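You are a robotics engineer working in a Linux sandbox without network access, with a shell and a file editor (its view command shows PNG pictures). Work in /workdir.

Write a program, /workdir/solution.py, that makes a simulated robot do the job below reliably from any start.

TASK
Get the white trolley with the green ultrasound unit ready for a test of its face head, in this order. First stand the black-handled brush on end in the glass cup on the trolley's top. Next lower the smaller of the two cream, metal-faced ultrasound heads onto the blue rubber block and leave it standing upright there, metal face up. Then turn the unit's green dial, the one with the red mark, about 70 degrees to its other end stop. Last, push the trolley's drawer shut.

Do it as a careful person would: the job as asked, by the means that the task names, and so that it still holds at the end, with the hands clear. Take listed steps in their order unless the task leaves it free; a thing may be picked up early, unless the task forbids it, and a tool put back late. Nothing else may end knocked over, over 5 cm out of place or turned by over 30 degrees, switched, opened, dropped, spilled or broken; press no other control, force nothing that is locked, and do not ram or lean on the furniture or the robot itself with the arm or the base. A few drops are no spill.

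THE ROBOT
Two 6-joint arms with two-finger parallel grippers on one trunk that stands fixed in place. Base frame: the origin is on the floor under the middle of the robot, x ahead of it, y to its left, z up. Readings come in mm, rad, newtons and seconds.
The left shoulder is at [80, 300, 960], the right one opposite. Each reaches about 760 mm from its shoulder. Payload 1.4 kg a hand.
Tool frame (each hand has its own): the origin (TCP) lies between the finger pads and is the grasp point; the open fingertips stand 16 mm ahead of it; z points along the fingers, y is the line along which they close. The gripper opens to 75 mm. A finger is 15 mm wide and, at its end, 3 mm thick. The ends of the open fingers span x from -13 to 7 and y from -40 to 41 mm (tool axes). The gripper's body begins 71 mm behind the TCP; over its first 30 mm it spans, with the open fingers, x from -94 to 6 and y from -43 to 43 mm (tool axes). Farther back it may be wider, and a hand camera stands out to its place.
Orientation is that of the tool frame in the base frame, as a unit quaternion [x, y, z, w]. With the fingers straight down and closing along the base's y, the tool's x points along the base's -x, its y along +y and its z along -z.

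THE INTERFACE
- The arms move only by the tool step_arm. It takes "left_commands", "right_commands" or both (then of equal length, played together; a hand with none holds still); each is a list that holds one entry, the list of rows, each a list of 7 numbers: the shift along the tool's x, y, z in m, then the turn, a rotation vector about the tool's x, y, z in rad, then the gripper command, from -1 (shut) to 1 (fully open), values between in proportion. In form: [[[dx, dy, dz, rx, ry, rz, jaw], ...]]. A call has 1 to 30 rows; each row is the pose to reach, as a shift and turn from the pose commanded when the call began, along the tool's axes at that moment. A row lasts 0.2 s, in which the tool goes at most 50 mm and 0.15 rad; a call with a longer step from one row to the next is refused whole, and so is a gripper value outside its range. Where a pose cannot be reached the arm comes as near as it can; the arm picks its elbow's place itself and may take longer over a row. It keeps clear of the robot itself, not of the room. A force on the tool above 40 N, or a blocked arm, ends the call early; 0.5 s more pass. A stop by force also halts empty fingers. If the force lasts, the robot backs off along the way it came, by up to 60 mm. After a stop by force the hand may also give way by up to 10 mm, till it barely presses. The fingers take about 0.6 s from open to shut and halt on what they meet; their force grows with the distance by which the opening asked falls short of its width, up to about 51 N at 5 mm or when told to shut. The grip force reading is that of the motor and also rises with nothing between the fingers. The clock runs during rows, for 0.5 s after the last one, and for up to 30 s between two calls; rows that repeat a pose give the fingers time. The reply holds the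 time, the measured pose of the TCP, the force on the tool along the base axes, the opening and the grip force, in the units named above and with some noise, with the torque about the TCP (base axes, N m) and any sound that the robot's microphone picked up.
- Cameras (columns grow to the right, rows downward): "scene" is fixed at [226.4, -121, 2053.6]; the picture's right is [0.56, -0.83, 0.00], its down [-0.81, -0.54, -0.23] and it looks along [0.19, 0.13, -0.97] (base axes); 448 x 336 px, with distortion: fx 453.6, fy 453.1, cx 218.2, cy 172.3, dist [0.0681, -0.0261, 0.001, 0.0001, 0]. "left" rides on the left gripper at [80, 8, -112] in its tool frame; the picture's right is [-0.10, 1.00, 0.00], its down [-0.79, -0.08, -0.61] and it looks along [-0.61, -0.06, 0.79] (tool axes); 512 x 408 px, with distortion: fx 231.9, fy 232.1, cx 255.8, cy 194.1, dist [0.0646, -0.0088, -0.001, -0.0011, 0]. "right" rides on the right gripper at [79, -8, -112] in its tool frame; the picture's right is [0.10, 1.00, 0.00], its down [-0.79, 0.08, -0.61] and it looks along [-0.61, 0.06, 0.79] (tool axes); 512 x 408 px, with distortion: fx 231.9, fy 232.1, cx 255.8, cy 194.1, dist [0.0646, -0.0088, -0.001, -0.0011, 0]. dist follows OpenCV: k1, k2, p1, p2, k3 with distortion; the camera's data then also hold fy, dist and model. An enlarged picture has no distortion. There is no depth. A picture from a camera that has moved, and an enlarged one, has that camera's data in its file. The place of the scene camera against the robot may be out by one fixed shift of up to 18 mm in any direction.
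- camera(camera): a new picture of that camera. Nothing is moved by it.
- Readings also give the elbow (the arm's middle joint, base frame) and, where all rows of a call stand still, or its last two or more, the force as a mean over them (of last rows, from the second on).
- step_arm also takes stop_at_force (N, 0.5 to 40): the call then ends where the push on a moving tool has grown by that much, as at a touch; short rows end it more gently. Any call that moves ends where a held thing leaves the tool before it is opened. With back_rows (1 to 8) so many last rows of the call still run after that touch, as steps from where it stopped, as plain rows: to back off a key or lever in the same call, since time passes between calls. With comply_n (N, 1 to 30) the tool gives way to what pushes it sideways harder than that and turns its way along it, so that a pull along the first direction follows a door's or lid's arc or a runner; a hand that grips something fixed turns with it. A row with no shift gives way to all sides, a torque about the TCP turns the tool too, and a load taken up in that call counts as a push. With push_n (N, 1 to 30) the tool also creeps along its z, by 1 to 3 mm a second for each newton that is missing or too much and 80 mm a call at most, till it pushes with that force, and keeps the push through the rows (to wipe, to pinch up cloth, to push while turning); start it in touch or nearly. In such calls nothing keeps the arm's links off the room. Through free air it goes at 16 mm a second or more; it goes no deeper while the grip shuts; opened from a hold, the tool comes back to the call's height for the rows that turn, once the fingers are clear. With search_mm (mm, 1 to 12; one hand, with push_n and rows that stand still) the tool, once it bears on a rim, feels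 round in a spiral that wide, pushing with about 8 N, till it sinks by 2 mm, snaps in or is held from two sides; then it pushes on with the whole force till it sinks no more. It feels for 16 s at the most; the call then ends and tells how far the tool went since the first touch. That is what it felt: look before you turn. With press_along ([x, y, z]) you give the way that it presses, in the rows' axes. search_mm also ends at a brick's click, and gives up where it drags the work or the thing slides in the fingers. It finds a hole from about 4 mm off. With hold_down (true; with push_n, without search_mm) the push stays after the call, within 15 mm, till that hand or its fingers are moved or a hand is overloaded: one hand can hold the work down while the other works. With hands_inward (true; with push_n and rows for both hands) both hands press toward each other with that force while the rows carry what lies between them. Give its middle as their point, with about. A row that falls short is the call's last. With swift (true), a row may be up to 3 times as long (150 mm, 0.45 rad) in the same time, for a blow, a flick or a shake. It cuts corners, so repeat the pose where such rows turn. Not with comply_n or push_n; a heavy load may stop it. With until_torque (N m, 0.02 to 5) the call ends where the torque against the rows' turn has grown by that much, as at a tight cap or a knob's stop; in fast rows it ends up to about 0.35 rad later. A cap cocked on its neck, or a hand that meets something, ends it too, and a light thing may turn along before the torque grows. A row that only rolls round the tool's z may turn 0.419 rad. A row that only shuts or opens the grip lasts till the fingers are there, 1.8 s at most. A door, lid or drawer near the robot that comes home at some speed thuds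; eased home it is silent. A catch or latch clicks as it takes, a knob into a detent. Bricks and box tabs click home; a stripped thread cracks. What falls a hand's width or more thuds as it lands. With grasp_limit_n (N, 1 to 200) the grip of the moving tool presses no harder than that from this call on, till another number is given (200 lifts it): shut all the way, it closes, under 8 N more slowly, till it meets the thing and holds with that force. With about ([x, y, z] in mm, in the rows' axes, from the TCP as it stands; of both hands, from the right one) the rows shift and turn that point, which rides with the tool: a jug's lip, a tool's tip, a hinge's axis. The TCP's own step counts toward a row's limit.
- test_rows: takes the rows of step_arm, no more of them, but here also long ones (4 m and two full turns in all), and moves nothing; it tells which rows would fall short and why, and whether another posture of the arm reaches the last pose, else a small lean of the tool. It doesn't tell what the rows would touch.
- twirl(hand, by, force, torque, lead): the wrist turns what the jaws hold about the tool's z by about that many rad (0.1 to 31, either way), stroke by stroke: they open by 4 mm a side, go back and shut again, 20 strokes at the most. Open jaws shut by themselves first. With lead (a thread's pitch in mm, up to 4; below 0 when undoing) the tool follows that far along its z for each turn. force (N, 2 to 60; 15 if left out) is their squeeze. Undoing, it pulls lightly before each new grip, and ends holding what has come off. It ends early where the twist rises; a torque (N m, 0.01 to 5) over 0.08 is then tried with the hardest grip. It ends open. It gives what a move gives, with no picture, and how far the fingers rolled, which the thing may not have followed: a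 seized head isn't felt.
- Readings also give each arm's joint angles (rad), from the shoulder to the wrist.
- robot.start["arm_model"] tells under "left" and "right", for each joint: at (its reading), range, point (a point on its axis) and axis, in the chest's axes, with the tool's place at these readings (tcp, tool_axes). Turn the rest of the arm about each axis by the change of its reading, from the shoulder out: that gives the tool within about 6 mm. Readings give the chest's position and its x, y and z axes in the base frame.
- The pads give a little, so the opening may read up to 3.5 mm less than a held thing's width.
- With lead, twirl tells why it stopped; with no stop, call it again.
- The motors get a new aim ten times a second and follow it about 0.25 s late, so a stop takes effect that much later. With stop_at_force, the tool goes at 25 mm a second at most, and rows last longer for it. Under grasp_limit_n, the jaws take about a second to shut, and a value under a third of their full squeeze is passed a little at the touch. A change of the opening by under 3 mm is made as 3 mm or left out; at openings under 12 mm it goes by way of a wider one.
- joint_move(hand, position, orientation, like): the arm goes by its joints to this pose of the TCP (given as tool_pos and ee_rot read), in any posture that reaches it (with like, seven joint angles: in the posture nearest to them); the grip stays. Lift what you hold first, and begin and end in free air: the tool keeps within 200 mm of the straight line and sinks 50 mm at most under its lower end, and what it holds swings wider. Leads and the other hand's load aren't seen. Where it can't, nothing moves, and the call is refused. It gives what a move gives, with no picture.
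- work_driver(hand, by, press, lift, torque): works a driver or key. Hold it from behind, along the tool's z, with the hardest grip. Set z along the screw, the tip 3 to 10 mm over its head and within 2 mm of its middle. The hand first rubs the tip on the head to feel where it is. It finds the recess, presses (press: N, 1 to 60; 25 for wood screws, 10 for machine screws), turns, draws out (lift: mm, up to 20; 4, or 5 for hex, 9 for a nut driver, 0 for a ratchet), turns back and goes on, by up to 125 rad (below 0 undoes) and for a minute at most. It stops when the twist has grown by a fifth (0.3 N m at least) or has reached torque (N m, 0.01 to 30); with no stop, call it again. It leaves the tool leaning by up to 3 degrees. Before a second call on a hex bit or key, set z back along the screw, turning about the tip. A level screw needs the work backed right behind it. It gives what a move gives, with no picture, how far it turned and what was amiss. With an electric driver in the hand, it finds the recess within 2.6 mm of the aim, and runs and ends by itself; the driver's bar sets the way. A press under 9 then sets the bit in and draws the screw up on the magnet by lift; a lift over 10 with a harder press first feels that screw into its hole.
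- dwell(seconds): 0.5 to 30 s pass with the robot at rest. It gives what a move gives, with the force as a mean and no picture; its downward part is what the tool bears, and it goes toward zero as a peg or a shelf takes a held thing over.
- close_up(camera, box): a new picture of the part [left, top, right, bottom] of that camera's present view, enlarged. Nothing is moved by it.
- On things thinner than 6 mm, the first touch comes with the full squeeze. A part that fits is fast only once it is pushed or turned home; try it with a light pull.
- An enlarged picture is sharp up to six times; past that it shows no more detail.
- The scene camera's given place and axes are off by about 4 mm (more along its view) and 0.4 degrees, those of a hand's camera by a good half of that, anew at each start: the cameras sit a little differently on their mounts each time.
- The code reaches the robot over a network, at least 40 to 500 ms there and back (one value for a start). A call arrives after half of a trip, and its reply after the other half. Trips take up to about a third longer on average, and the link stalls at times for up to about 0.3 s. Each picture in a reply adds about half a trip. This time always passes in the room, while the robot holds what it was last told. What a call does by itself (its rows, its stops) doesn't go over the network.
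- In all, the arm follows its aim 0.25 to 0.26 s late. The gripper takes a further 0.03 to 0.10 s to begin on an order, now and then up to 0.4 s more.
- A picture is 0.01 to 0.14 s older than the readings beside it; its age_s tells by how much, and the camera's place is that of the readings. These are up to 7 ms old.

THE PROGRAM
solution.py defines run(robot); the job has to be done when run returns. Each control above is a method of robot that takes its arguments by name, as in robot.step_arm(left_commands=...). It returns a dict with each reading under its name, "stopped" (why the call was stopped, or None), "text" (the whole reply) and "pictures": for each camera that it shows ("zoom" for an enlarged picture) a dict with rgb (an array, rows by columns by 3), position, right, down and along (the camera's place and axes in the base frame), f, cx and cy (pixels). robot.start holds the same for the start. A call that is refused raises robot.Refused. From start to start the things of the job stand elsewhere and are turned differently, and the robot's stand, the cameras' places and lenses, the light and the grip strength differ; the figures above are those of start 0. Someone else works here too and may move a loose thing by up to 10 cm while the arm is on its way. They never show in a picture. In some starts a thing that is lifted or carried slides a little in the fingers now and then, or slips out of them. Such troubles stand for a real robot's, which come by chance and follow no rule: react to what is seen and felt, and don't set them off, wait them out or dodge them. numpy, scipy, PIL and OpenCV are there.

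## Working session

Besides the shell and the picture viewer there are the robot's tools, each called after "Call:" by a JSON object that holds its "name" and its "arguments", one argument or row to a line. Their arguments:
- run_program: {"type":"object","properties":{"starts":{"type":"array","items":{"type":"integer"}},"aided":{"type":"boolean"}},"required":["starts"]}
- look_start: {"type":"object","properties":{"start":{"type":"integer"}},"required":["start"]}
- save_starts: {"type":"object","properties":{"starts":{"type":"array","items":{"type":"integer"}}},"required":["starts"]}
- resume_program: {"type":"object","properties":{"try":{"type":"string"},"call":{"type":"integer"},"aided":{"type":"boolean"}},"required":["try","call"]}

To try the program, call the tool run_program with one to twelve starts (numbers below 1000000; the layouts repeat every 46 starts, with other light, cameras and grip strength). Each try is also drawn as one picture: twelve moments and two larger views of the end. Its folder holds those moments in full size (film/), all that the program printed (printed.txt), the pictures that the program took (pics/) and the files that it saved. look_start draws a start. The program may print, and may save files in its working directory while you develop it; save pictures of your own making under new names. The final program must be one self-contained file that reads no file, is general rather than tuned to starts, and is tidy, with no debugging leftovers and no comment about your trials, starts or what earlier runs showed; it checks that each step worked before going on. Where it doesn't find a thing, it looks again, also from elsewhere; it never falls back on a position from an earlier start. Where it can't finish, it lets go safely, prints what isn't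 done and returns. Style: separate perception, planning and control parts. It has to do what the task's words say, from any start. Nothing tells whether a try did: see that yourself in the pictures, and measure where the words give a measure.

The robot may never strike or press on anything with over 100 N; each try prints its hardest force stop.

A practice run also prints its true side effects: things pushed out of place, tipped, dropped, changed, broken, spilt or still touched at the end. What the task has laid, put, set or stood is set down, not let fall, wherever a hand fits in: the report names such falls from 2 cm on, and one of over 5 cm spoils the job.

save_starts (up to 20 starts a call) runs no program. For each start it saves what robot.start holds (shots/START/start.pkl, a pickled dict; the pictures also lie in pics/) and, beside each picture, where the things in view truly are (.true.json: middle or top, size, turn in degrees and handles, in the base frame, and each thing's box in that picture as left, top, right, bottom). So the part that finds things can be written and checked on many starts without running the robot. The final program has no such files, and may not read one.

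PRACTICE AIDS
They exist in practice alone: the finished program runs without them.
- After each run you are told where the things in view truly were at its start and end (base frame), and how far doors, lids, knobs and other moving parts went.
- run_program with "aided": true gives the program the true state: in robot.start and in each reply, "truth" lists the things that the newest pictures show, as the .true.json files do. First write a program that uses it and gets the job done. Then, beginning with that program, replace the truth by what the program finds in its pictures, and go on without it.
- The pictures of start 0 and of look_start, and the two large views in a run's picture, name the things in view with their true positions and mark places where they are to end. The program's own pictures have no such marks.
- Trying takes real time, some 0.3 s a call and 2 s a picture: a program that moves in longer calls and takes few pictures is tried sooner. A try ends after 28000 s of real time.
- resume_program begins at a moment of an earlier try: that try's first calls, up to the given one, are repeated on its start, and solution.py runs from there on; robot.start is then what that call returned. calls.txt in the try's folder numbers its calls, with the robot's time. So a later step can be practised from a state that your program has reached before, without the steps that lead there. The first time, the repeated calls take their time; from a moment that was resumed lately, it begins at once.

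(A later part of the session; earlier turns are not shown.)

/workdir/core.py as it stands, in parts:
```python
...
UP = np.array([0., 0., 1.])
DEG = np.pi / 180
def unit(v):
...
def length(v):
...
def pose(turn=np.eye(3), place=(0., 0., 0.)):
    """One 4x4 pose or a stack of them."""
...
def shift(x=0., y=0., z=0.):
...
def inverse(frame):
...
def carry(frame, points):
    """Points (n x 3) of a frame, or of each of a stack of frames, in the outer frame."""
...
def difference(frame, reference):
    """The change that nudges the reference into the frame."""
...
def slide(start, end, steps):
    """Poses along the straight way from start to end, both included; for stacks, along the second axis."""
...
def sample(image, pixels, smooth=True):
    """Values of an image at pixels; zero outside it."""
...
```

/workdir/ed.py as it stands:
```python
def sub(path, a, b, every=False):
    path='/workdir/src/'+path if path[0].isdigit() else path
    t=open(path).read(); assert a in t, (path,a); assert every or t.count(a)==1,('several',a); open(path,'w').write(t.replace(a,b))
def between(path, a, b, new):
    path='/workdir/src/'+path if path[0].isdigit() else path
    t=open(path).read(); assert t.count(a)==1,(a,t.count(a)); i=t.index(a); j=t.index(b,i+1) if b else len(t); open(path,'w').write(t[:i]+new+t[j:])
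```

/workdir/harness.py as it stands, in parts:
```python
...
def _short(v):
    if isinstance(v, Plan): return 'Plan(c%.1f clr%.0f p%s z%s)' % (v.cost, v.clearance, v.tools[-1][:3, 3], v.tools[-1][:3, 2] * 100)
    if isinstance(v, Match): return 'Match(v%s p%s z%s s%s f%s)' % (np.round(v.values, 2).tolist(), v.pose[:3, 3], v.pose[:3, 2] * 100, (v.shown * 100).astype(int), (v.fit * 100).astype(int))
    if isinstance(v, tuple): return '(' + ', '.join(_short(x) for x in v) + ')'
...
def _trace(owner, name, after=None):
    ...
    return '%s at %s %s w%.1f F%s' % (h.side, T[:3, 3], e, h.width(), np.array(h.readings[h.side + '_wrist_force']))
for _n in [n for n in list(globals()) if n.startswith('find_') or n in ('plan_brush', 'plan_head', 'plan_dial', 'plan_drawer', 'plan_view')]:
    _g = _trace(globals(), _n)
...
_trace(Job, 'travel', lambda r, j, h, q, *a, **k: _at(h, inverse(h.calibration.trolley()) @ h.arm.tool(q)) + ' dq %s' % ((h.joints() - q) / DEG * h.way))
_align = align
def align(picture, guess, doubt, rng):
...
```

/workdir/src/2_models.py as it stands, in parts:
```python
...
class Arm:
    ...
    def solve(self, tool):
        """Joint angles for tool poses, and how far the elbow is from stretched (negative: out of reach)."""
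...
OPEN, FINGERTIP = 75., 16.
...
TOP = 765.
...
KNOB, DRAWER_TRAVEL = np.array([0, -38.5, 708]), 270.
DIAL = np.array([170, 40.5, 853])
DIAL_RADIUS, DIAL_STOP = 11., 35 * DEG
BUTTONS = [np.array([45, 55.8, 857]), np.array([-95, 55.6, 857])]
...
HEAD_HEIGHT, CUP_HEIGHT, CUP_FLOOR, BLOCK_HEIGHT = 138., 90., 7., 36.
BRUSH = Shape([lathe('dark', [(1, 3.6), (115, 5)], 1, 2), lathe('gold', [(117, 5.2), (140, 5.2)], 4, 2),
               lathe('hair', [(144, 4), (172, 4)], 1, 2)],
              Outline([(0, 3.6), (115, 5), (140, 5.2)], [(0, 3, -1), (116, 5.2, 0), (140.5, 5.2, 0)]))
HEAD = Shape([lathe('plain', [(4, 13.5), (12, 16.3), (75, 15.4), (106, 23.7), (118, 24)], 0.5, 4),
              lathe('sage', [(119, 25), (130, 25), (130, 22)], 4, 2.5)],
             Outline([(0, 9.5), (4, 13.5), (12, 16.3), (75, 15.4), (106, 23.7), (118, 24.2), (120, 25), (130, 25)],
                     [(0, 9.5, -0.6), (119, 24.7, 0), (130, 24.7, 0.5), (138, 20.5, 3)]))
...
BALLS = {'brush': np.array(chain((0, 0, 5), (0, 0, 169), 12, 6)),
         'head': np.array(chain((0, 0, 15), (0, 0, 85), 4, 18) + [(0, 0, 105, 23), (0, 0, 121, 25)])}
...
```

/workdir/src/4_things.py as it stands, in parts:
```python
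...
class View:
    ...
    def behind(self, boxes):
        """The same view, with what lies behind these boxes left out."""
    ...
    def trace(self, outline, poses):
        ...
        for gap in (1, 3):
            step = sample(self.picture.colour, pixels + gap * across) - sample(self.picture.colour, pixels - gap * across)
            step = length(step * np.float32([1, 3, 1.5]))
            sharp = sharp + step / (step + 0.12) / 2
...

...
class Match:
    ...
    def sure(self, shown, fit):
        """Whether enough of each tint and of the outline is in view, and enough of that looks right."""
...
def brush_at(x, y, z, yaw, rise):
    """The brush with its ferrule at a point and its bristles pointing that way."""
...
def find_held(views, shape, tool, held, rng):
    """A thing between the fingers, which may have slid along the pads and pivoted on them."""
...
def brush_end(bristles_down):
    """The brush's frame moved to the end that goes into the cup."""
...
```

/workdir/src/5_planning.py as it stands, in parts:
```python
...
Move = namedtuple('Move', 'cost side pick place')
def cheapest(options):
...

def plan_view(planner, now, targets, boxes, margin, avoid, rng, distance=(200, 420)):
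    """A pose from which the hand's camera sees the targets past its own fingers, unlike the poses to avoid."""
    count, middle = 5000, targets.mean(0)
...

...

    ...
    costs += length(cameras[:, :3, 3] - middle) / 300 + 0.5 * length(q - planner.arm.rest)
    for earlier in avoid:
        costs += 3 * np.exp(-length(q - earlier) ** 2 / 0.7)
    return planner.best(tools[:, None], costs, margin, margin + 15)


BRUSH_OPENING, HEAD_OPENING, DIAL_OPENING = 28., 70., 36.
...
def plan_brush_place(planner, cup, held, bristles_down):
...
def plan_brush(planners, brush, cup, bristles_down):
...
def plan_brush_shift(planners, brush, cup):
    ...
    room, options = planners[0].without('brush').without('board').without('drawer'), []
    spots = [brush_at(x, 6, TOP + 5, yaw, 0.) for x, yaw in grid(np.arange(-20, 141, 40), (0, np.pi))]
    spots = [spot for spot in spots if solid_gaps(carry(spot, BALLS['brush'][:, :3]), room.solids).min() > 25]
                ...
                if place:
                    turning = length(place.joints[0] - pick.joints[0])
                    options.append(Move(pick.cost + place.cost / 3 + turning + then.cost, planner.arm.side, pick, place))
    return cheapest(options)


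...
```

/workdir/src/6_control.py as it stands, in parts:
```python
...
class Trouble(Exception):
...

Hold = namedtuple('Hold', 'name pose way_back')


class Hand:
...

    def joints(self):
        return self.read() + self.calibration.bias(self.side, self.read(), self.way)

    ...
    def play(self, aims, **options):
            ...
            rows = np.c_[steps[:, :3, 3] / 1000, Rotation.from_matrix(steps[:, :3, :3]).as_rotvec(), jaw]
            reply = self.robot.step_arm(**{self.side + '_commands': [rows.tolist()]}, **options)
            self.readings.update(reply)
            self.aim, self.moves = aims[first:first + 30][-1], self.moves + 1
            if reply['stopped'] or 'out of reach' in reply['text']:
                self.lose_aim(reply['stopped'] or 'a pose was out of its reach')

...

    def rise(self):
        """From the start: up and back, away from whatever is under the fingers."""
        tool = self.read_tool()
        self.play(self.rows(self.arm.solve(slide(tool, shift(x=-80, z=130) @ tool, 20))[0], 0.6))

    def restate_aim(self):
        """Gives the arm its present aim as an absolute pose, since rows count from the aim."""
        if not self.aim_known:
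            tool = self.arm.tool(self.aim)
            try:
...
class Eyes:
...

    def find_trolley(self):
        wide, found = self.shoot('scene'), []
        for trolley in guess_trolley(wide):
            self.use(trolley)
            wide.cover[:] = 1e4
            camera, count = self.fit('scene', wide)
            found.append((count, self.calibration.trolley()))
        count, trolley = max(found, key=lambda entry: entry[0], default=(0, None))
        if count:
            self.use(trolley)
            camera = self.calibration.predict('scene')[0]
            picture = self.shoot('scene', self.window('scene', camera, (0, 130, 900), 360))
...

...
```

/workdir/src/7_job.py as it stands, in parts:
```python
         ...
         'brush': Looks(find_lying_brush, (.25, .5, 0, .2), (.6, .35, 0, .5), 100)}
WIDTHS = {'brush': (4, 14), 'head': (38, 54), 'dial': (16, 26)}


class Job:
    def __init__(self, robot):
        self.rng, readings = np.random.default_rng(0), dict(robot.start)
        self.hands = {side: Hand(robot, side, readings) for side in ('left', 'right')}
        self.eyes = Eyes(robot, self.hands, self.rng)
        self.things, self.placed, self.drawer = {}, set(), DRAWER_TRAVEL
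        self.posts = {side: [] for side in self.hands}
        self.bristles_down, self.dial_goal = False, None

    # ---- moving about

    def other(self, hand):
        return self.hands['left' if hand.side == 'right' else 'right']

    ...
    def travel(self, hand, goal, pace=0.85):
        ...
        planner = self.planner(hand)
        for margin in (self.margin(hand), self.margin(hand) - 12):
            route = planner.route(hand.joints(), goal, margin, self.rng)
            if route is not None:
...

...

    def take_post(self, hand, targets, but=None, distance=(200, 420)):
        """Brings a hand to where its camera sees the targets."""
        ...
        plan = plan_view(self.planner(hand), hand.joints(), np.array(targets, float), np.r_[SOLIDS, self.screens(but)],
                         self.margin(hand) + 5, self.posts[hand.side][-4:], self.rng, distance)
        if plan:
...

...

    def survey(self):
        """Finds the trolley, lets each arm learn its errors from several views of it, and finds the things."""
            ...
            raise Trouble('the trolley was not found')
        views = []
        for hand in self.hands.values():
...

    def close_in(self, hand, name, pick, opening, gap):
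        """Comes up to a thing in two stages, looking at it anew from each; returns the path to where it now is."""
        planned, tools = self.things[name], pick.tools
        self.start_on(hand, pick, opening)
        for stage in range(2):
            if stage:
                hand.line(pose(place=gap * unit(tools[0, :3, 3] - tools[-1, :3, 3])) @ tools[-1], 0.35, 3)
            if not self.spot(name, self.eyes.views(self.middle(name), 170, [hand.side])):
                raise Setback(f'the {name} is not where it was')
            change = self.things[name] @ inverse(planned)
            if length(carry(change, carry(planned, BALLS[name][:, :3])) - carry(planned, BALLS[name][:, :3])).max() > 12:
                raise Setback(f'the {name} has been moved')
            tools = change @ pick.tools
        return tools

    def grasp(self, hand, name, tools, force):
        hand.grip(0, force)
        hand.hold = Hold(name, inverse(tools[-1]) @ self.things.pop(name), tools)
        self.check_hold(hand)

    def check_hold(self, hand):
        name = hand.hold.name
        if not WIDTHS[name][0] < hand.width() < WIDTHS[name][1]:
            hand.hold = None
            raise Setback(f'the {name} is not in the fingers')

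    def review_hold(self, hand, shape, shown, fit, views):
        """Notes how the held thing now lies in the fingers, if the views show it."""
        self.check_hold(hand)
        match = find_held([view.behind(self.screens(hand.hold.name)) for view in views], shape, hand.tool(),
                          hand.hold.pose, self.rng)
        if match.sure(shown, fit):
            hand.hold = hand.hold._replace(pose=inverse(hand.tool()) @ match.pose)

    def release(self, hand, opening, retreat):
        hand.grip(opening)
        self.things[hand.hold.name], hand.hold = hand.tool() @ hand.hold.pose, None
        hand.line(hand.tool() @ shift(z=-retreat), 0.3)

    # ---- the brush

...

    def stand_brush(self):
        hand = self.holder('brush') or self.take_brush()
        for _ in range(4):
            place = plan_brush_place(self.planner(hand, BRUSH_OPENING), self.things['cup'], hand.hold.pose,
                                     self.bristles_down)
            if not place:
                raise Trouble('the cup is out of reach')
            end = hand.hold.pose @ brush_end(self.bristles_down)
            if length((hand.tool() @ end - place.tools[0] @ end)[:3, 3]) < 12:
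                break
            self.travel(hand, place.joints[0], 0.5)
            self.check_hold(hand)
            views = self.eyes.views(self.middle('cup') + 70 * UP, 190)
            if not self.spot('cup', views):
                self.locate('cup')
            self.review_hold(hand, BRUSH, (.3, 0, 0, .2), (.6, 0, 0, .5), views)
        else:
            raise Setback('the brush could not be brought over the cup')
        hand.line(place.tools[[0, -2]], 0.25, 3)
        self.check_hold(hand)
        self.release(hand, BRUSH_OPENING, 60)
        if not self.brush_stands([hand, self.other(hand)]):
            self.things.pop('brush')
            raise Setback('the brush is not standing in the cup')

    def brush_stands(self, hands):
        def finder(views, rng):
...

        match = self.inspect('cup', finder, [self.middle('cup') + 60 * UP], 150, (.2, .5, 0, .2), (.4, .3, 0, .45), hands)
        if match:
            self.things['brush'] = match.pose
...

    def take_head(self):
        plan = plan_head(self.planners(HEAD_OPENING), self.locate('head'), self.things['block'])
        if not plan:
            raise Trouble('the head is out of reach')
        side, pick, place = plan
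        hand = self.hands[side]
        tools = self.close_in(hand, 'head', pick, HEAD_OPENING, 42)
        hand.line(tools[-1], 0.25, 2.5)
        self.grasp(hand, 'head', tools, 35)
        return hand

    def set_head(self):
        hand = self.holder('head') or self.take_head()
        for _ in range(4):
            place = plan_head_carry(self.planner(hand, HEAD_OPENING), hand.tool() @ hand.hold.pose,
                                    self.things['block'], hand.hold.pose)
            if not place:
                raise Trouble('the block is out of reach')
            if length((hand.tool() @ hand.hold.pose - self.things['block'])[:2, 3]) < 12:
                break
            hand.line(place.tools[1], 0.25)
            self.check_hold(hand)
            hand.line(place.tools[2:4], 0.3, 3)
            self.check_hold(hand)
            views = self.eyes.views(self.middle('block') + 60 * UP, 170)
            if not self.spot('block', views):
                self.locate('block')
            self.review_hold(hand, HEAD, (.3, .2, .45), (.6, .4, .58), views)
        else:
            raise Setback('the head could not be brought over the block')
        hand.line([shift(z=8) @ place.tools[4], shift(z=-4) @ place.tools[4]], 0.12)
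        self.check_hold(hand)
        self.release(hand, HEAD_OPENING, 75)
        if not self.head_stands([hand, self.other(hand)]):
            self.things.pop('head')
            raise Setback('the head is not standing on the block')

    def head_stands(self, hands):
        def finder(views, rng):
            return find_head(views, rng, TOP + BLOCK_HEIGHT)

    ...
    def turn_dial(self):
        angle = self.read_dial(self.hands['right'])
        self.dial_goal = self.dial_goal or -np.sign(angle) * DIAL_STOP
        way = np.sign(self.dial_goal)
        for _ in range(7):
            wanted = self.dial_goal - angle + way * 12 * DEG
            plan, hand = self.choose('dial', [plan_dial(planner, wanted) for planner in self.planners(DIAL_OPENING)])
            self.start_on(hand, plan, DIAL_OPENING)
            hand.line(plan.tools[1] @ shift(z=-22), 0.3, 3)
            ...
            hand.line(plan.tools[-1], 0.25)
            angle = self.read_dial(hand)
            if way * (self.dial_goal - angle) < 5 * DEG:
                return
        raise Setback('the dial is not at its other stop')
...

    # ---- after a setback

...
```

```bash
cd /workdir && python - <<'E'
from ed import *
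# planning
sub('5_planning.py','brush_at(x, 6, TOP + 5','brush_at(x, 8, TOP + 5')
sub('5_planning.py','''                    turning = length(place.joints[0] - pick.joints[0])
                    options.append(Move(pick.cost + place.cost / 3 + turning + then.cost, planner.arm.side, pick, place))
''','''                    cost = 1 + pick.cost + length(place.joints[0] - pick.joints[0]) + place.cost / 3 + then.cost
                    options.append(Move(cost, planner.arm.side, pick, place))
''')
sub('5_planning.py','''def plan_view(planner, now, targets, boxes, margin, avoid, rng, distance=(200, 420)):
    """A pose from which the hand's camera sees the targets past its own fingers, unlike the poses to avoid."""''','''def plan_view(planner, now, targets, boxes, margin, avoid, rng, distance=(200, 420), along=None):
    """A pose from which the hand's camera sees the targets past its own fingers, unlike the poses to avoid.

    It looks along the given line, either way, as far as it can."""''')
sub('5_planning.py','''    for earlier in avoid:
''','''    if along is not None:
        costs += 8 * (1 - np.abs(unit(cameras[:, :3, 3] - middle) @ along))
    for earlier in avoid:
''')
# control
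sub('6_control.py','''            reply = self.robot.step_arm(**{self.side + '_commands': [rows.tolist()]}, **options)
''','''            try:
                reply = self.robot.step_arm(**{self.side + '_commands': [rows.tolist()]}, **options)
            except self.robot.Refused as refusal:
                self.lose_aim(refusal)
''')
sub('6_control.py','''    def rise(self):
        """From the start: up and back, away from whatever is under the fingers."""
        tool = self.read_tool()
        self.play(self.rows(self.arm.solve(slide(tool, shift(x=-80, z=130) @ tool, 20))[0], 0.6))
''','''    def rise(self):
        """From the start: up and back, away from whatever is under the fingers."""
        tool = self.read_tool()
        self.play(self.rows(self.arm.solve(slide(tool, shift(x=-80, z=130) @ tool, 20))[0], 0.6))

    def swing_out(self):
        """From there: aside, out of the scene camera's view of the work."""
        self.play(self.rows(np.linspace(self.aim, self.arm.rest, 40), 0.6))
''')
between('7_job.py','class Job:','    def other(','''class Job:
    def __init__(self, robot):
        self.rng, readings = np.random.default_rng(0), dict(robot.start)
        self.hands = {side: Hand(robot, side, readings) for side in ('left', 'right')}
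        self.eyes = Eyes(robot, self.hands, self.rng)
        self.things, self.drawer = {}, DRAWER_TRAVEL
        self.posts = {side: [] for side in self.hands}
        self.bristles_down, self.dial_start = False, None

    # ---- moving about

''')
sub('7_job.py','''        for margin in (self.margin(hand), self.margin(hand) - 12):
            route = planner.route(hand.joints(), goal, margin, self.rng)''','''        for extra in (15, 0, -12) if hand.hold else (5, -3, -12):
            route = planner.route(hand.joints(), goal, self.margin(hand) + extra, self.rng)''')
sub('7_job.py','''    def take_post(self, hand, targets, but=None, distance=(200, 420)):''','''    def take_post(self, hand, targets, but=None, **wishes):''')
sub('7_job.py','''self.posts[hand.side][-4:], self.rng, distance)''','''self.posts[hand.side][-4:], self.rng, **wishes)''')
between('7_job.py','    def survey(self):','        views = []','''    def find_trolley(self):
        for withdraw in (Hand.rise, Hand.swing_out):
            for hand in self.hands.values():
                withdraw(hand)
            if self.eyes.find_trolley() or self.eyes.find_trolley():
                return
        raise Trouble('the trolley was not found')

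    def survey(self):
        """Lets each arm learn its errors from several views of the trolley, and finds the things."""
''')
between('7_job.py','    def close_in(','    def stand_brush(','''    def close_in(self, hand, name, pick, opening, gap):
        """Comes up to a thing in two stages, looking at it anew from each; returns the path to where it now is."""
        planned, tools = self.things[name], pick.tools
        body = carry(planned, BALLS[name][:, :3])
        self.start_on(hand, pick, opening)
        for stage in range(2):
            if stage:
                hand.line(pose(place=gap * unit(tools[0, :3, 3] - tools[-1, :3, 3])) @ tools[-1], 0.35, 3)
            if not self.spot(name, self.eyes.views(self.middle(name), 170, [hand.side])):
                raise Setback(f'the {name} is not where it was')
            change = self.things[name] @ inverse(planned)
            if length(carry(change, body) - body).max() > 12:
                raise Setback(f'the {name} has been moved')
            tools = change @ pick.tools
        return tools

    def grasp(self, hand, name, tools, force):
        hand.grip(0, force)
        hand.hold = Hold(name, inverse(tools[-1]) @ self.things.pop(name), tools)
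        self.check_hold(hand)

    def check_hold(self, hand):
        if not hand.has_hold():
            raise Setback(f'the {hand.hold.name} is not in the fingers')

    def review_hold(self, hand, views):
        """Notes how the held thing now lies in the fingers, if the views show it."""
        self.check_hold(hand)
        shape, shown, fit = HELD[hand.hold.name]
        views = [view.behind(self.screens(hand.hold.name)) for view in views]
        match = find_held(views, shape, hand.tool(), hand.hold.pose, self.rng) if views else None
        if match and match.sure(shown, fit):
            hand.hold = hand.hold._replace(pose=inverse(hand.tool()) @ match.pose)
            return True
        return False

    def release(self, hand):
        """Opens the fingers and draws them back."""
        name, place = hand.hold.name, hand.tool() @ hand.hold.pose
        opening, retreat = (BRUSH_OPENING, 60) if name == 'brush' else (HEAD_OPENING, 75)
        self.things[name], hand.hold = place, None
        hand.grip(opening)
        hand.line(hand.tool() @ shift(z=-retreat), 0.3)

    def put_down(self, hand, tools):
        """Sets the held thing down along a path like the one for picking it up."""
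        self.travel(hand, self.planner(hand).joints(tools[0])[0], 0.5)
        hand.line(shift(z=12) @ tools[-1], 0.3, 3)
        hand.line(shift(z=-4) @ tools[-1], 0.15)
        self.release(hand)

    # ---- the brush

    def pinch_brush(self, hand, pick):
        """The fingertips feel for the board twice, wide and then nearly shut, so that they close below the middle."""
        tools = self.close_in(hand, 'brush', pick, BRUSH_OPENING, 18)
        hand.line(shift(z=-2) @ tools[-1], 0.15)
        hand.grip(15)
        hand.line(shift(z=-13) @ tools[-1], 0.15)
        self.grasp(hand, 'brush', tools, 35)
        hand.line([shift(z=8) @ tools[-1], tools[0]], 0.3)
        self.check_hold(hand)

    def take_brush(self):
        """Picks up the brush for the cup; if that goes badly from where it lies, it is first laid elsewhere."""
        for may_shift in (True, True, False):
            scene = self.planners(BRUSH_OPENING), self.locate('brush'), self.things['cup']
            upright, upended, shifted = plan_brush(*scene, False), None, None
            if not upright or upright.cost > 6:
                upended, shifted = plan_brush(*scene, True), may_shift and plan_brush_shift(*scene)
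            move = cheapest([upright, upended, shifted])
            if not move:
                raise Trouble('the brush is out of reach')
            hand, self.bristles_down = self.hands[move.side], move is upended
            self.pinch_brush(hand, move.pick)
            if move is not shifted:
                return hand
            self.put_down(hand, move.place.tools)

''')
between('7_job.py','    def stand_brush(','    def brush_stands','''    def stand_brush(self):
        hand = self.holder('brush') or self.take_brush()
        for _ in range(5):
            place = plan_brush_place(self.planner(hand, BRUSH_OPENING), self.things['cup'], hand.hold.pose,
                                     self.bristles_down)
            if not place:
                self.put_down(hand, hand.hold.way_back)
                raise Setback('the brush, as it was held, could not go into the cup')
            end = hand.hold.pose @ brush_end(self.bristles_down)
            if length((hand.tool() @ end - place.tools[0] @ end)[:3, 3]) < 12:
                break
            self.travel(hand, place.joints[0], 0.5)
            views = self.eyes.views(self.middle('cup') + 70 * UP, 190)
            self.review_hold(hand, views)
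            if not self.spot('cup', views):
                self.locate('cup')
        else:
            raise Setback('the brush could not be brought over the cup')
        hand.line(place.tools[[0, -2]], 0.25, 3)
        self.check_hold(hand)
        self.release(hand)
        if not self.brush_stands([hand, self.other(hand)]):
            self.things.pop('brush')
            raise Setback('the brush is not standing in the cup')

''')
sub('7_job.py','''        match = self.inspect('cup', finder, [self.middle('cup') + 60 * UP], 150, (.2, .5, 0, .2), (.4, .3, 0, .45), hands)
''','''        targets = [self.middle('cup') + 60 * UP]
        match = self.inspect('cup', finder, targets, 150, (.2, .5, 0, .2), (.4, .3, 0, .45), hands)
''')
between('7_job.py','    def take_head(','    def head_stands','''    def take_head(self):
        move = plan_head(self.planners(HEAD_OPENING), self.locate('head'), self.things['block'])
        if not move:
            raise Trouble('the head is out of reach')
        hand = self.hands[move.side]
        tools = self.close_in(hand, 'head', move.pick, HEAD_OPENING, 42)
        hand.line(tools[-1], 0.25, 2.5)
        self.grasp(hand, 'head', tools, 35)
        return hand

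    def head_path(self, hand):
        place = plan_head_carry(self.planner(hand, HEAD_OPENING), hand.tool() @ hand.hold.pose, self.things['block'],
                                hand.hold.pose)
        if not place:
            self.put_down(hand, hand.hold.way_back)
            raise Setback('the head, as it was held, could not go onto the block')
        return place.tools

    def review_head(self, hand):
        """Looks at the block and, best from the side, at the held head; returns how far it is off and leans."""
        middle = self.middle('block') + 90 * UP
        beside = self.eyes.views(middle, 130, [self.other(hand).side])
        views = beside + self.eyes.views(middle, 170, [hand.side])
        if not self.review_hold(hand, beside):
            self.review_hold(hand, views)
        if not self.spot('block', views):
            self.locate('block')
        head = hand.tool() @ hand.hold.pose
        return length((head - self.things['block'])[:2, 3]), np.arccos(min(head[Z, Z], 1))

    def set_head(self):
        hand = self.holder('head') or self.take_head()
        for first in (True, False, False, False, False):
            tools = self.head_path(hand)
            hand.line(tools[1], 0.25)
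            hand.line(tools[2:4] if first else tools[3], 0.3, 2.5)
            if first:
                self.take_post(self.other(hand), self.middle('block') + np.outer((0, 70, 150), UP), 'head',
                               along=hand.tool()[:3, Y])
            off, lean = self.review_head(hand)
            if off < 10 and lean < 2.5 * DEG:
                down = shift(z=TOP + BLOCK_HEIGHT - (hand.tool() @ hand.hold.pose)[Z, 3]) @ hand.tool()
                hand.line(shift(z=-6) @ down, 0.12)
                off, lean = self.review_head(hand)
                if off < 18 and lean < 3.5 * DEG:
                    break
        else:
            raise Setback('the head could not be brought upright over the block')
        self.release(hand)
        if not self.head_stands([hand, self.other(hand)]):
            self.things.pop('head')
            raise Setback('the head is not standing on the block')

''')
sub('7_job.py','''        angle = self.read_dial(self.hands['right'])
        self.dial_goal = self.dial_goal or -np.sign(angle) * DIAL_STOP
        way = np.sign(self.dial_goal)
        for _ in range(7):
            wanted = self.dial_goal - angle + way * 12 * DEG
''','''        angle = self.read_dial(self.hands['right'])
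        self.dial_start = self.dial_start or angle
        way = -np.sign(self.dial_start)
        goal = self.dial_start + way * DIAL_SWEEP
        for _ in range(7):
            wanted = goal - angle + way * 14 * DEG
''')
sub('7_job.py','''            angle = self.read_dial(hand)
            if way * (self.dial_goal - angle) < 5 * DEG:
                return''','''            before, angle = angle, self.read_dial(hand)
            stroke = length(difference(plan.tools[-2], plan.tools[1])[:3])
            held_back = stroke - way * (angle - before) > 9 * DEG
            if way * (goal - angle) < (10 if held_back else 3) * DEG:
                return''')
sub('2_models.py','DIAL_RADIUS, DIAL_STOP = 11., 35 * DEG','DIAL_RADIUS, DIAL_SWEEP = 11., 70 * DEG')
sub('7_job.py','''WIDTHS = {'brush': (4, 14), 'head': (38, 54), 'dial': (16, 26)}
''','''HELD = {'brush': (BRUSH, (.3, 0, 0, .2), (.6, 0, 0, .5)), 'head': (HEAD, (.3, .2, .45), (.6, .4, .58))}
''')
sub('6_control.py','''Hold = namedtuple('Hold', 'name pose way_back')
''','''Hold = namedtuple('Hold', 'name pose way_back')
WIDTHS = {'brush': (4, 14), 'head': (26, 54), 'dial': (16, 26)}
''')
sub('6_control.py','''    def joints(self):
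''','''    def has_hold(self):
        return bool(self.hold) and WIDTHS[self.hold.name][0] < self.width() < WIDTHS[self.hold.name][1]

    def joints(self):
''')
between('7_job.py','    # ---- after a setback',None,'''    # ---- after a setback, and at the end

    def back_off(self):
        """Opens fingers that hold nothing of use, and draws them back."""
        for hand in self.hands.values():
            if hand.opening < BRUSH_OPENING and not hand.has_hold():
                hand.hold = None
                hand.grip(min(hand.width() + BRUSH_OPENING, OPEN))
                hand.line(hand.tool() @ shift(z=-50), 0.3)

    def clear_hands(self):
        for hand in self.hands.values():
            if hand.hold:
                self.put_down(hand, hand.hold.way_back)
        for hand in self.hands.values():
            self.rest(hand)

    def persist(self, step):
        """Carries out a step, trying again after setbacks."""
        for attempt in range(8):
            try:
                if attempt:
                    self.back_off()
                return step()
            except Setback as setback:
                print(f'Setback: {setback}')
        raise Trouble('no attempt worked')


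def run(robot):
    job = Job(robot)
    steps = [('stand the brush in the cup', job.stand_brush), ('set the face head on the block', job.set_head),
             ('turn the dial', job.turn_dial), ('shut the drawer', job.shut_drawer)]
    try:
        job.find_trolley()
        job.persist(job.survey)
        while steps:
            job.persist(steps[0][1])
            steps.pop(0)
        print('The job is done.')
    except (Trouble, Setback) as trouble:
        print(f'Stopped: {trouble}. Not done:', '; '.join(name for name, _ in steps))
    try:
        if job.eyes.calibration:
            job.back_off()
            job.persist(job.clear_hands)
    except (Trouble, Setback) as trouble:
        print(f'The hands could not be cleared: {trouble}')
''')
sub('4_things.py','''            step = sample(self.picture.colour, pixels + gap * across) - sample(self.picture.colour, pixels - gap * across)
            step = length(step * np.float32([1, 3, 1.5]))''','''            inner, outer = (sample(self.picture.colour, pixels + side * across) for side in (-gap, gap))
            step = length((inner - outer) * np.float32([1, 3, 1.5]))''')
sub('harness.py',"""    if isinstance(v, Match)""","""    if isinstance(v, Move): return 'Move(c%.1f %s %s %s)' % (v.cost, v.side, _short(v.pick), _short(v.place))
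    if isinstance(v, Match)""")
sub('harness.py',"('plan_brush', 'plan_head',","('plan_brush_shift', 'plan_head',")
sub('harness.py',"_align = align","_trace(Job, 'review_head', lambda r, j, h: 'off %.1f lean %.1f' % (r[0], r[1] / DEG))\n_trace(Job, 'pinch_brush', lambda r, j, h, p: 'bd%d %s' % (j.bristles_down, _short(p)))\n_align = align")
E
python build.py harness.py && python -c "import solution" && rm -f log.txt; sed -n 1,3p runs/011_start9/calls.txt; cat shorts.py
```

```text
1794 lines; longest 120
1 2.2 s step_arm
2 4.5 s step_arm
3 4.7 s close_up
import pickle,sys,numpy as np
for d in sys.argv[1:]:
    r=pickle.load(open(d+'/rec.pkl','rb')); last=-9
    for k,(n,kw,rep) in enumerate(r):
        if n in('step_arm','joint_move'):
            l=[l for l in rep['text'].splitlines() if not l.startswith(('left_','right_','chest','time')) and 'joints allow' not in l]
            if l:
                s='left' if 'left_commands' in kw or kw.get('hand')=='left' else 'right'
                if k-last>1: print(d[-10:],k,np.degrees(np.delete(rep[s+'_joint angles'],2)).round().astype(int).tolist(),np.round(rep[s+'_tool_pos']).astype(int).tolist(),[x.replace('hand out of reach, approached as far as the arm can','')[:150] for x in l])
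                last=k
```

Call:
{"name": "run_program", "arguments": {
  "starts": [4,7,13,16,31,42],
  "aided": true
}}

```text
start 4: the program ran to its end; ended at 335 s after 128 calls; force stops 0; side effects: none; picture: runs/013_start4/film.png
truly, at the start (base frame, mm): mask brush middle [581.0, -122.0, 770.0], turned 119.0 degrees; stick cup middle [477.0, 251.0, 810.0], turned -135.0 degrees; face ultrasound head middle [378.0, 81.0, 834.0], turned -135.0 degrees; test block middle [410.0, 170.0, 783.0], turned -135.0 degrees; ultrasound unit head dial middle [660.0, -146.0, 853.0], turned to 0.0 degrees (shut 0.0, open 70.0); white trolley drawer middle [505.0, -61.0, 671.0], slid to 100.0 (shut 0.0, open 270.0); lip wands box middle [548.0, 315.0, 796.0], turned -45.0 degrees; ultrasound unit power button middle [479.0, 48.0, 857.0], slid to -0.0 (shut 0.0, open 2.0); eye shield middle [426.0, 103.0, 654.0], turned -49.0 degrees; ultrasound unit start button middle [578.0, -51.0, 857.0], slid to -0.0 (shut 0.0, open 2.0); ultrasound unit cord middle [687.0, 326.0, 763.0]; body ultrasound head middle [598.0, 194.0, 1106.0], turned -135.0 degrees; gel pad sachet middle [556.0, -120.0, 651.0], turned -42.0 degrees; eye shield middle [379.0, 53.0, 654.0], turned -41.0 degrees; gel pad sachet middle [624.0, -188.0, 651.0], turned -42.0 degrees; gel pad sachet middle [489.0, -53.0, 651.0], turned -46.0 degrees
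truly, at the end (base frame, mm): mask brush middle [492.0, 262.0, 851.0], turned 37.0 degrees; stick cup middle [478.0, 251.0, 810.0], turned -135.0 degrees; face ultrasound head middle [409.0, 171.0, 870.0], turned -150.0 degrees; test block middle [410.0, 170.0, 783.0], turned -135.0 degrees; ultrasound unit head dial middle [660.0, -146.0, 853.0], turned to 69.9 degrees (shut 0.0, open 70.0); white trolley drawer middle [576.0, 10.0, 671.0], slid to -0.0 (shut 0.0, open 270.0); lip wands box middle [548.0, 315.0, 796.0], turned -45.0 degrees; body ultrasound head middle [598.0, 194.0, 1106.0], turned -135.0 degrees
truly, parts that move: ultrasound unit head dial turns from 0 (shut) to 70 (open) degrees: 0 at the start, 0 to 70 on the way, 69.9 at the end; white trolley drawer slides from 0 (shut) to 270 (open) mm: 100 at the start, -0 to 100 on the way, -0 at the end; ultrasound unit power button slides from 0 (shut) to 2 (open) mm: -0 at the start, -0 to -0 on the way, -0 at the end; ultrasound unit start button slides from 0 (shut) to 2 (open) mm: -0 at the start, -0 to -0 on the way, -0 at the end
The job is done.
calls 128 pics 53 559s

start 7: the program ran to its end; ended at 93 s after 31 calls; force stops 0; side effects: none; picture: runs/013_start7/film.png
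truly, at the start (base frame, mm): mask brush middle [525.0, -72.0, 770.0], turned 148.0 degrees; stick cup middle [477.0, 251.0, 810.0], turned -135.0 degrees; face ultrasound head middle [378.0, 81.0, 834.0], turned -135.0 degrees; test block middle [410.0, 170.0, 783.0], turned -135.0 degrees; ultrasound unit head dial middle [660.0, -146.0, 853.0], turned to 0.0 degrees (shut 0.0, open 70.0); white trolley drawer middle [505.0, -61.0, 671.0], slid to 100.0 (shut 0.0, open 270.0); lip wands box middle [548.0, 315.0, 796.0], turned -45.0 degrees; ultrasound unit power button middle [479.0, 48.0, 857.0], slid to -0.0 (shut 0.0, open 2.0); eye shield middle [426.0, 103.0, 654.0], turned -49.0 degrees; ultrasound unit start button middle [578.0, -51.0, 857.0], slid to -0.0 (shut 0.0, open 2.0); body ultrasound head middle [598.0, 194.0, 1106.0], turned -135.0 degrees; gel pad sachet middle [556.0, -120.0, 651.0], turned -42.0 degrees; eye shield middle [379.0, 53.0, 654.0], turned -41.0 degrees; gel pad sachet middle [624.0, -188.0, 651.0], turned -42.0 degrees; gel pad sachet middle [489.0, -53.0, 651.0], turned -46.0 degrees; ultrasound unit middle [672.0, 42.0, 979.0], turned -45.0 degrees
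truly, at the end (base frame, mm): mask brush middle [553.0, -10.0, 770.0], turned 146.0 degrees; stick cup middle [477.0, 251.0, 810.0], turned -135.0 degrees; face ultrasound head middle [378.0, 81.0, 834.0], turned -135.0 degrees; test block middle [410.0, 170.0, 783.0], turned -135.0 degrees; ultrasound unit head dial middle [660.0, -146.0, 853.0], turned to 0.0 degrees (shut 0.0, open 70.0); white trolley drawer middle [505.0, -61.0, 671.0], slid to 100.0 (shut 0.0, open 270.0); lip wands box middle [548.0, 315.0, 796.0], turned -45.0 degrees; body ultrasound head middle [598.0, 194.0, 1106.0], turned -135.0 degrees
truly, parts that move: ultrasound unit head dial turns from 0 (shut) to 70 (open) degrees: 0 at the start, 0 to 0 on the way, 0 at the end; white trolley drawer slides from 0 (shut) to 270 (open) mm: 100 at the start, 100 to 100 on the way, 100 at the end; ultrasound unit power button slides from 0 (shut) to 2 (open) mm: -0 at the start, -0 to -0 on the way, -0 at the end; ultrasound unit start button slides from 0 (shut) to 2 (open) mm: -0 at the start, -0 to -0 on the way, -0 at the end
Setback: the brush has been moved
Stopped: the brush is out of reach. Not done: stand the brush in the cup; set the face head on the block; turn the dial; shut the drawer
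calls 31 pics 16 176s

start 13: the program ran to its end; ended at 305 s after 148 calls; force stops 0; side effects: none; picture: runs/013_start13/film.png
truly, at the start (base frame, mm): mask brush middle [585.0, -184.0, 770.0], turned -40.0 degrees; stick cup middle [503.0, 172.0, 810.0], turned 131.0 degrees; face ultrasound head middle [421.0, -32.0, 834.0], turned 57.0 degrees; test block middle [410.0, 99.0, 783.0], turned -135.0 degrees; ultrasound unit head dial middle [660.0, -217.0, 853.0], turned to 0.0 degrees (shut 0.0, open 70.0); white trolley drawer middle [505.0, -131.0, 671.0], slid to 100.0 (shut 0.0, open 270.0); lip wands box middle [548.0, 244.0, 796.0], turned -45.0 degrees; ultrasound unit start button middle [578.0, -122.0, 857.0], slid to -0.0 (shut 0.0, open 2.0); ultrasound unit power button middle [479.0, -23.0, 857.0], slid to -0.0 (shut 0.0, open 2.0); gel pad sachet middle [556.0, -191.0, 651.0], turned -42.0 degrees; gel pad sachet middle [489.0, -124.0, 651.0], turned -46.0 degrees; ultrasound unit cord middle [687.0, 255.0, 763.0]; gel pad sachet middle [624.0, -259.0, 651.0], turned -42.0 degrees; eye shield middle [426.0, 32.0, 654.0], turned -49.0 degrees; body ultrasound head middle [598.0, 124.0, 1106.0], turned -135.0 degrees; eye shield middle [379.0, -18.0, 654.0], turned -41.0 degrees
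truly, at the end (base frame, mm): mask brush middle [519.0, 183.0, 850.0], turned 48.0 degrees; stick cup middle [503.0, 172.0, 810.0], turned 131.0 degrees; face ultrasound head middle [405.0, 99.0, 870.0], turned 26.0 degrees; test block middle [410.0, 99.0, 783.0], turned -135.0 degrees; ultrasound unit head dial middle [660.0, -217.0, 853.0], turned to 69.8 degrees (shut 0.0, open 70.0); white trolley drawer middle [576.0, -61.0, 671.0], slid to -0.0 (shut 0.0, open 270.0); lip wands box middle [548.0, 244.0, 796.0], turned -45.0 degrees; body ultrasound head middle [598.0, 124.0, 1106.0], turned -135.0 degrees
truly, parts that move: ultrasound unit head dial turns from 0 (shut) to 70 (open) degrees: 0 at the start, 0 to 70 on the way, 69.8 at the end; white trolley drawer slides from 0 (shut) to 270 (open) mm: 100 at the start, -0 to 100 on the way, -0 at the end; ultrasound unit start button slides from 0 (shut) to 2 (open) mm: -0 at the start, -0 to -0 on the way, -0 at the end; ultrasound unit power button slides from 0 (shut) to 2 (open) mm: -0 at the start, -0 to -0 on the way, -0 at the end
Setback: the right arm was stopped: a pose was out of its reach
Setback: the right arm was stopped: a pose was out of its reach
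The job is done.
calls 148 pics 68 550s

start 16: the program ran to its end; ended at 205 s after 93 calls; force stops 0; side effects: mask brush is still touched; picture: runs/013_start16/film.png
truly, at the start (base frame, mm): mask brush middle [647.0, 325.0, 770.0], turned 0.0 degrees; stick cup middle [351.0, 517.0, 810.0], turned 151.0 degrees; face ultrasound head middle [410.0, 325.0, 834.0], turned -90.0 degrees; test block middle [370.0, 410.0, 783.0], turned -90.0 degrees; ultrasound unit head dial middle [770.0, 364.0, 853.0], turned to 0.0 degrees (shut 0.0, open 70.0); white trolley drawer middle [600.0, 314.0, 671.0], slid to 100.0 (shut 0.0, open 270.0); ultrasound unit power button middle [505.0, 373.0, 857.0], slid to -0.0 (shut 0.0, open 2.0); eye shield middle [431.0, 306.0, 654.0], turned 4.0 degrees; eye shield middle [429.0, 374.0, 654.0], turned -4.0 degrees; lip wands box middle [365.0, 610.0, 796.0], turned 0.0 degrees; ultrasound unit start button middle [645.0, 373.0, 857.0], slid to -0.0 (shut 0.0, open 2.0); gel pad sachet middle [584.0, 309.0, 651.0], turned -1.0 degrees; body ultrasound head middle [485.0, 560.0, 1106.0], turned -90.0 degrees; ultrasound unit middle [645.0, 505.0, 979.0], turned 0.0 degrees; skin prep bottle middle [355.0, 425.0, 481.0], turned -42.0 degrees; gel pad sachet middle [679.0, 308.0, 651.0], turned 3.0 degrees
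truly, at the end (base frame, mm): mask brush middle [635.0, 320.0, 831.0], turned 1.0 degrees; stick cup middle [351.0, 517.0, 810.0], turned 151.0 degrees; face ultrasound head middle [410.0, 325.0, 834.0], turned -90.0 degrees; test block middle [370.0, 410.0, 783.0], turned -90.0 degrees; ultrasound unit head dial middle [770.0, 364.0, 853.0], turned to 0.0 degrees (shut 0.0, open 70.0); white trolley drawer middle [600.0, 314.0, 671.0], slid to 100.0 (shut 0.0, open 270.0); ultrasound unit start button middle [645.0, 373.0, 857.0], slid to -0.0 (shut 0.0, open 2.0); ultrasound unit power button middle [505.0, 373.0, 857.0], slid to -0.0 (shut 0.0, open 2.0); gel pad sachet middle [584.0, 309.0, 651.0], turned -1.0 degrees; ultrasound unit middle [645.0, 505.0, 979.0], turned 0.0 degrees; gel pad sachet middle [679.0, 308.0, 651.0], turned 3.0 degrees; eye shield middle [431.0, 306.0, 654.0], turned 4.0 degrees; eye shield middle [429.0, 374.0, 654.0], turned -4.0 degrees; gel pad sachet middle [774.0, 308.0, 651.0], turned 3.0 degrees; body ultrasound head middle [485.0, 560.0, 1106.0], turned -90.0 degrees; swab jar lid middle [815.0, 390.0, 584.0], turned -90.0 degrees
truly, parts that move: ultrasound unit head dial turns from 0 (shut) to 70 (open) degrees: 0 at the start, 0 to 0 on the way, 0 at the end; white trolley drawer slides from 0 (shut) to 270 (open) mm: 100 at the start, 100 to 100 on the way, 100 at the end; ultrasound unit power button slides from 0 (shut) to 2 (open) mm: -0 at the start, -0 to -0 on the way, -0 at the end; ultrasound unit start button slides from 0 (shut) to 2 (open) mm: -0 at the start, -0 to -0 on the way, -0 at the end
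Setback: the left arm was stopped: a pose was out of its reach
Setback: the left arm was stopped: a pose was out of its reach
Setback: the left arm was stopped: a pose was out of its reach
Setback: the left arm was stopped: a pose was out of its reach
Setback: the left arm was stopped: a pose was out of its reach
Setback: the left arm was stopped: a pose was out of its reach
Setback: the left arm was stopped: a pose was out of its reach
Setback: the left arm was stopped: a pose was out of its reach
Stopped: no attempt worked. Not done: stand the brush in the cup; set the face head on the block; turn the dial; shut the drawer
Setback: the left arm was stopped: a pose was out of its reach
Setback: the left arm was stopped: a pose was out of its reach
Setback: the left arm was stopped: a pose was out of its reach
Setback: the left arm was stopped: a pose was out of its reach
Setback: the left arm was stopped: a pose was out of its reach
Setback: the left arm was stopped: a pose was out of its reach
Setback: the left arm was stopped: a pose was out of its reach
Setback: the left arm was stopped: a pose was out of its reach
The hands could not be cleared: no attempt worked
calls 93 pics 21 391s

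start 31: the program ran to its end; ended at 344 s after 157 calls; force stops 0; side effects: none; picture: runs/013_start31/film.png
truly, at the start (base frame, mm): mask brush middle [680.0, -213.0, 770.0], turned 146.0 degrees; stick cup middle [555.0, 190.0, 810.0], turned 40.0 degrees; face ultrasound head middle [449.0, 11.0, 834.0], turned -135.0 degrees; test block middle [481.0, 99.0, 783.0], turned -135.0 degrees; ultrasound unit head dial middle [731.0, -217.0, 853.0], turned to 0.0 degrees (shut 0.0, open 70.0); white trolley drawer middle [576.0, -131.0, 671.0], slid to 100.0 (shut 0.0, open 270.0); lip wands box middle [619.0, 244.0, 796.0], turned -45.0 degrees; ultrasound unit start button middle [649.0, -122.0, 857.0], slid to -0.0 (shut 0.0, open 2.0); ultrasound unit power button middle [550.0, -23.0, 857.0], slid to -0.0 (shut 0.0, open 2.0); gel pad sachet middle [560.0, -124.0, 651.0], turned -46.0 degrees; gel pad sachet middle [627.0, -191.0, 651.0], turned -42.0 degrees; eye shield middle [450.0, -18.0, 654.0], turned -41.0 degrees; eye shield middle [497.0, 32.0, 654.0], turned -49.0 degrees; gel pad sachet middle [695.0, -259.0, 651.0], turned -42.0 degrees; ultrasound unit cord middle [758.0, 255.0, 763.0]; body ultrasound head middle [668.0, 124.0, 1106.0], turned -135.0 degrees
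truly, at the end (base frame, mm): mask brush middle [570.0, 202.0, 850.0], turned 40.0 degrees; stick cup middle [555.0, 190.0, 810.0], turned 40.0 degrees; face ultrasound head middle [477.0, 106.0, 870.0], turned -149.0 degrees; test block middle [481.0, 99.0, 783.0], turned -135.0 degrees; ultrasound unit head dial middle [731.0, -217.0, 853.0], turned to 70.0 degrees (shut 0.0, open 70.0); white trolley drawer middle [646.0, -61.0, 671.0], slid to 0.0 (shut 0.0, open 270.0)
truly, parts that move: ultrasound unit head dial turns from 0 (shut) to 70 (open) degrees: 0 at the start, 0 to 70 on the way, 70 at the end; white trolley drawer slides from 0 (shut) to 270 (open) mm: 100 at the start, -0 to 100 on the way, 0 at the end; ultrasound unit start button slides from 0 (shut) to 2 (open) mm: -0 at the start, -0 to -0 on the way, -0 at the end; ultrasound unit power button slides from 0 (shut) to 2 (open) mm: -0 at the start, -0 to -0 on the way, -0 at the end
Setback: the drawer is not shut
Setback: the drawer is not shut
The job is done.
calls 157 pics 65 584s

start 42: the program ran to its end; ended at 171 s after 70 calls; force stops 0; side effects: none; picture: runs/013_start42/film.png
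truly, at the start (base frame, mm): mask brush middle [502.0, -33.0, 770.0], turned 138.0 degrees; stick cup middle [489.0, 250.0, 810.0], turned 42.0 degrees; face ultrasound head middle [349.0, 103.0, 834.0], turned 44.0 degrees; test block middle [410.0, 170.0, 783.0], turned -135.0 degrees; ultrasound unit head dial middle [660.0, -146.0, 853.0], turned to 0.0 degrees (shut 0.0, open 70.0); white trolley drawer middle [505.0, -61.0, 671.0], slid to 100.0 (shut 0.0, open 270.0); lip wands box middle [548.0, 315.0, 796.0], turned -45.0 degrees; ultrasound unit power button middle [479.0, 48.0, 857.0], slid to -0.0 (shut 0.0, open 2.0); eye shield middle [426.0, 103.0, 654.0], turned -49.0 degrees; ultrasound unit start button middle [578.0, -51.0, 857.0], slid to -0.0 (shut 0.0, open 2.0); body ultrasound head middle [598.0, 194.0, 1106.0], turned -135.0 degrees; gel pad sachet middle [556.0, -120.0, 651.0], turned -42.0 degrees; eye shield middle [379.0, 53.0, 654.0], turned -41.0 degrees; gel pad sachet middle [624.0, -188.0, 651.0], turned -42.0 degrees; gel pad sachet middle [489.0, -53.0, 651.0], turned -46.0 degrees; ultrasound unit middle [672.0, 42.0, 979.0], turned -45.0 degrees
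truly, at the end (base frame, mm): mask brush middle [444.0, -103.0, 652.0], turned 138.0 degrees; stick cup middle [489.0, 250.0, 810.0], turned 42.0 degrees; face ultrasound head middle [349.0, 103.0, 834.0], turned 44.0 degrees; test block middle [410.0, 170.0, 783.0], turned -135.0 degrees; ultrasound unit head dial middle [660.0, -146.0, 853.0], turned to 0.0 degrees (shut 0.0, open 70.0); white trolley drawer middle [505.0, -61.0, 671.0], slid to 100.0 (shut 0.0, open 270.0); lip wands box middle [548.0, 315.0, 796.0], turned -45.0 degrees; body ultrasound head middle [598.0, 194.0, 1106.0], turned -135.0 degrees
truly, parts that move: ultrasound unit head dial turns from 0 (shut) to 70 (open) degrees: 0 at the start, 0 to 0 on the way, 0 at the end; white trolley drawer slides from 0 (shut) to 270 (open) mm: 100 at the start, 100 to 100 on the way, 100 at the end; ultrasound unit power button slides from 0 (shut) to 2 (open) mm: -0 at the start, -0 to -0 on the way, -0 at the end; ultrasound unit start button slides from 0 (shut) to 2 (open) mm: -0 at the start, -0 to -0 on the way, -0 at the end
Setback: the right arm was stopped: stopped in row 12 (right hand): the held thing left the tool; the commanded pose is now the measured one
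Stopped: the brush was not found. Not done: stand the brush in the cup; set the face head on the block; turn the dial; shut the drawer
calls 70 pics 34 300s
```

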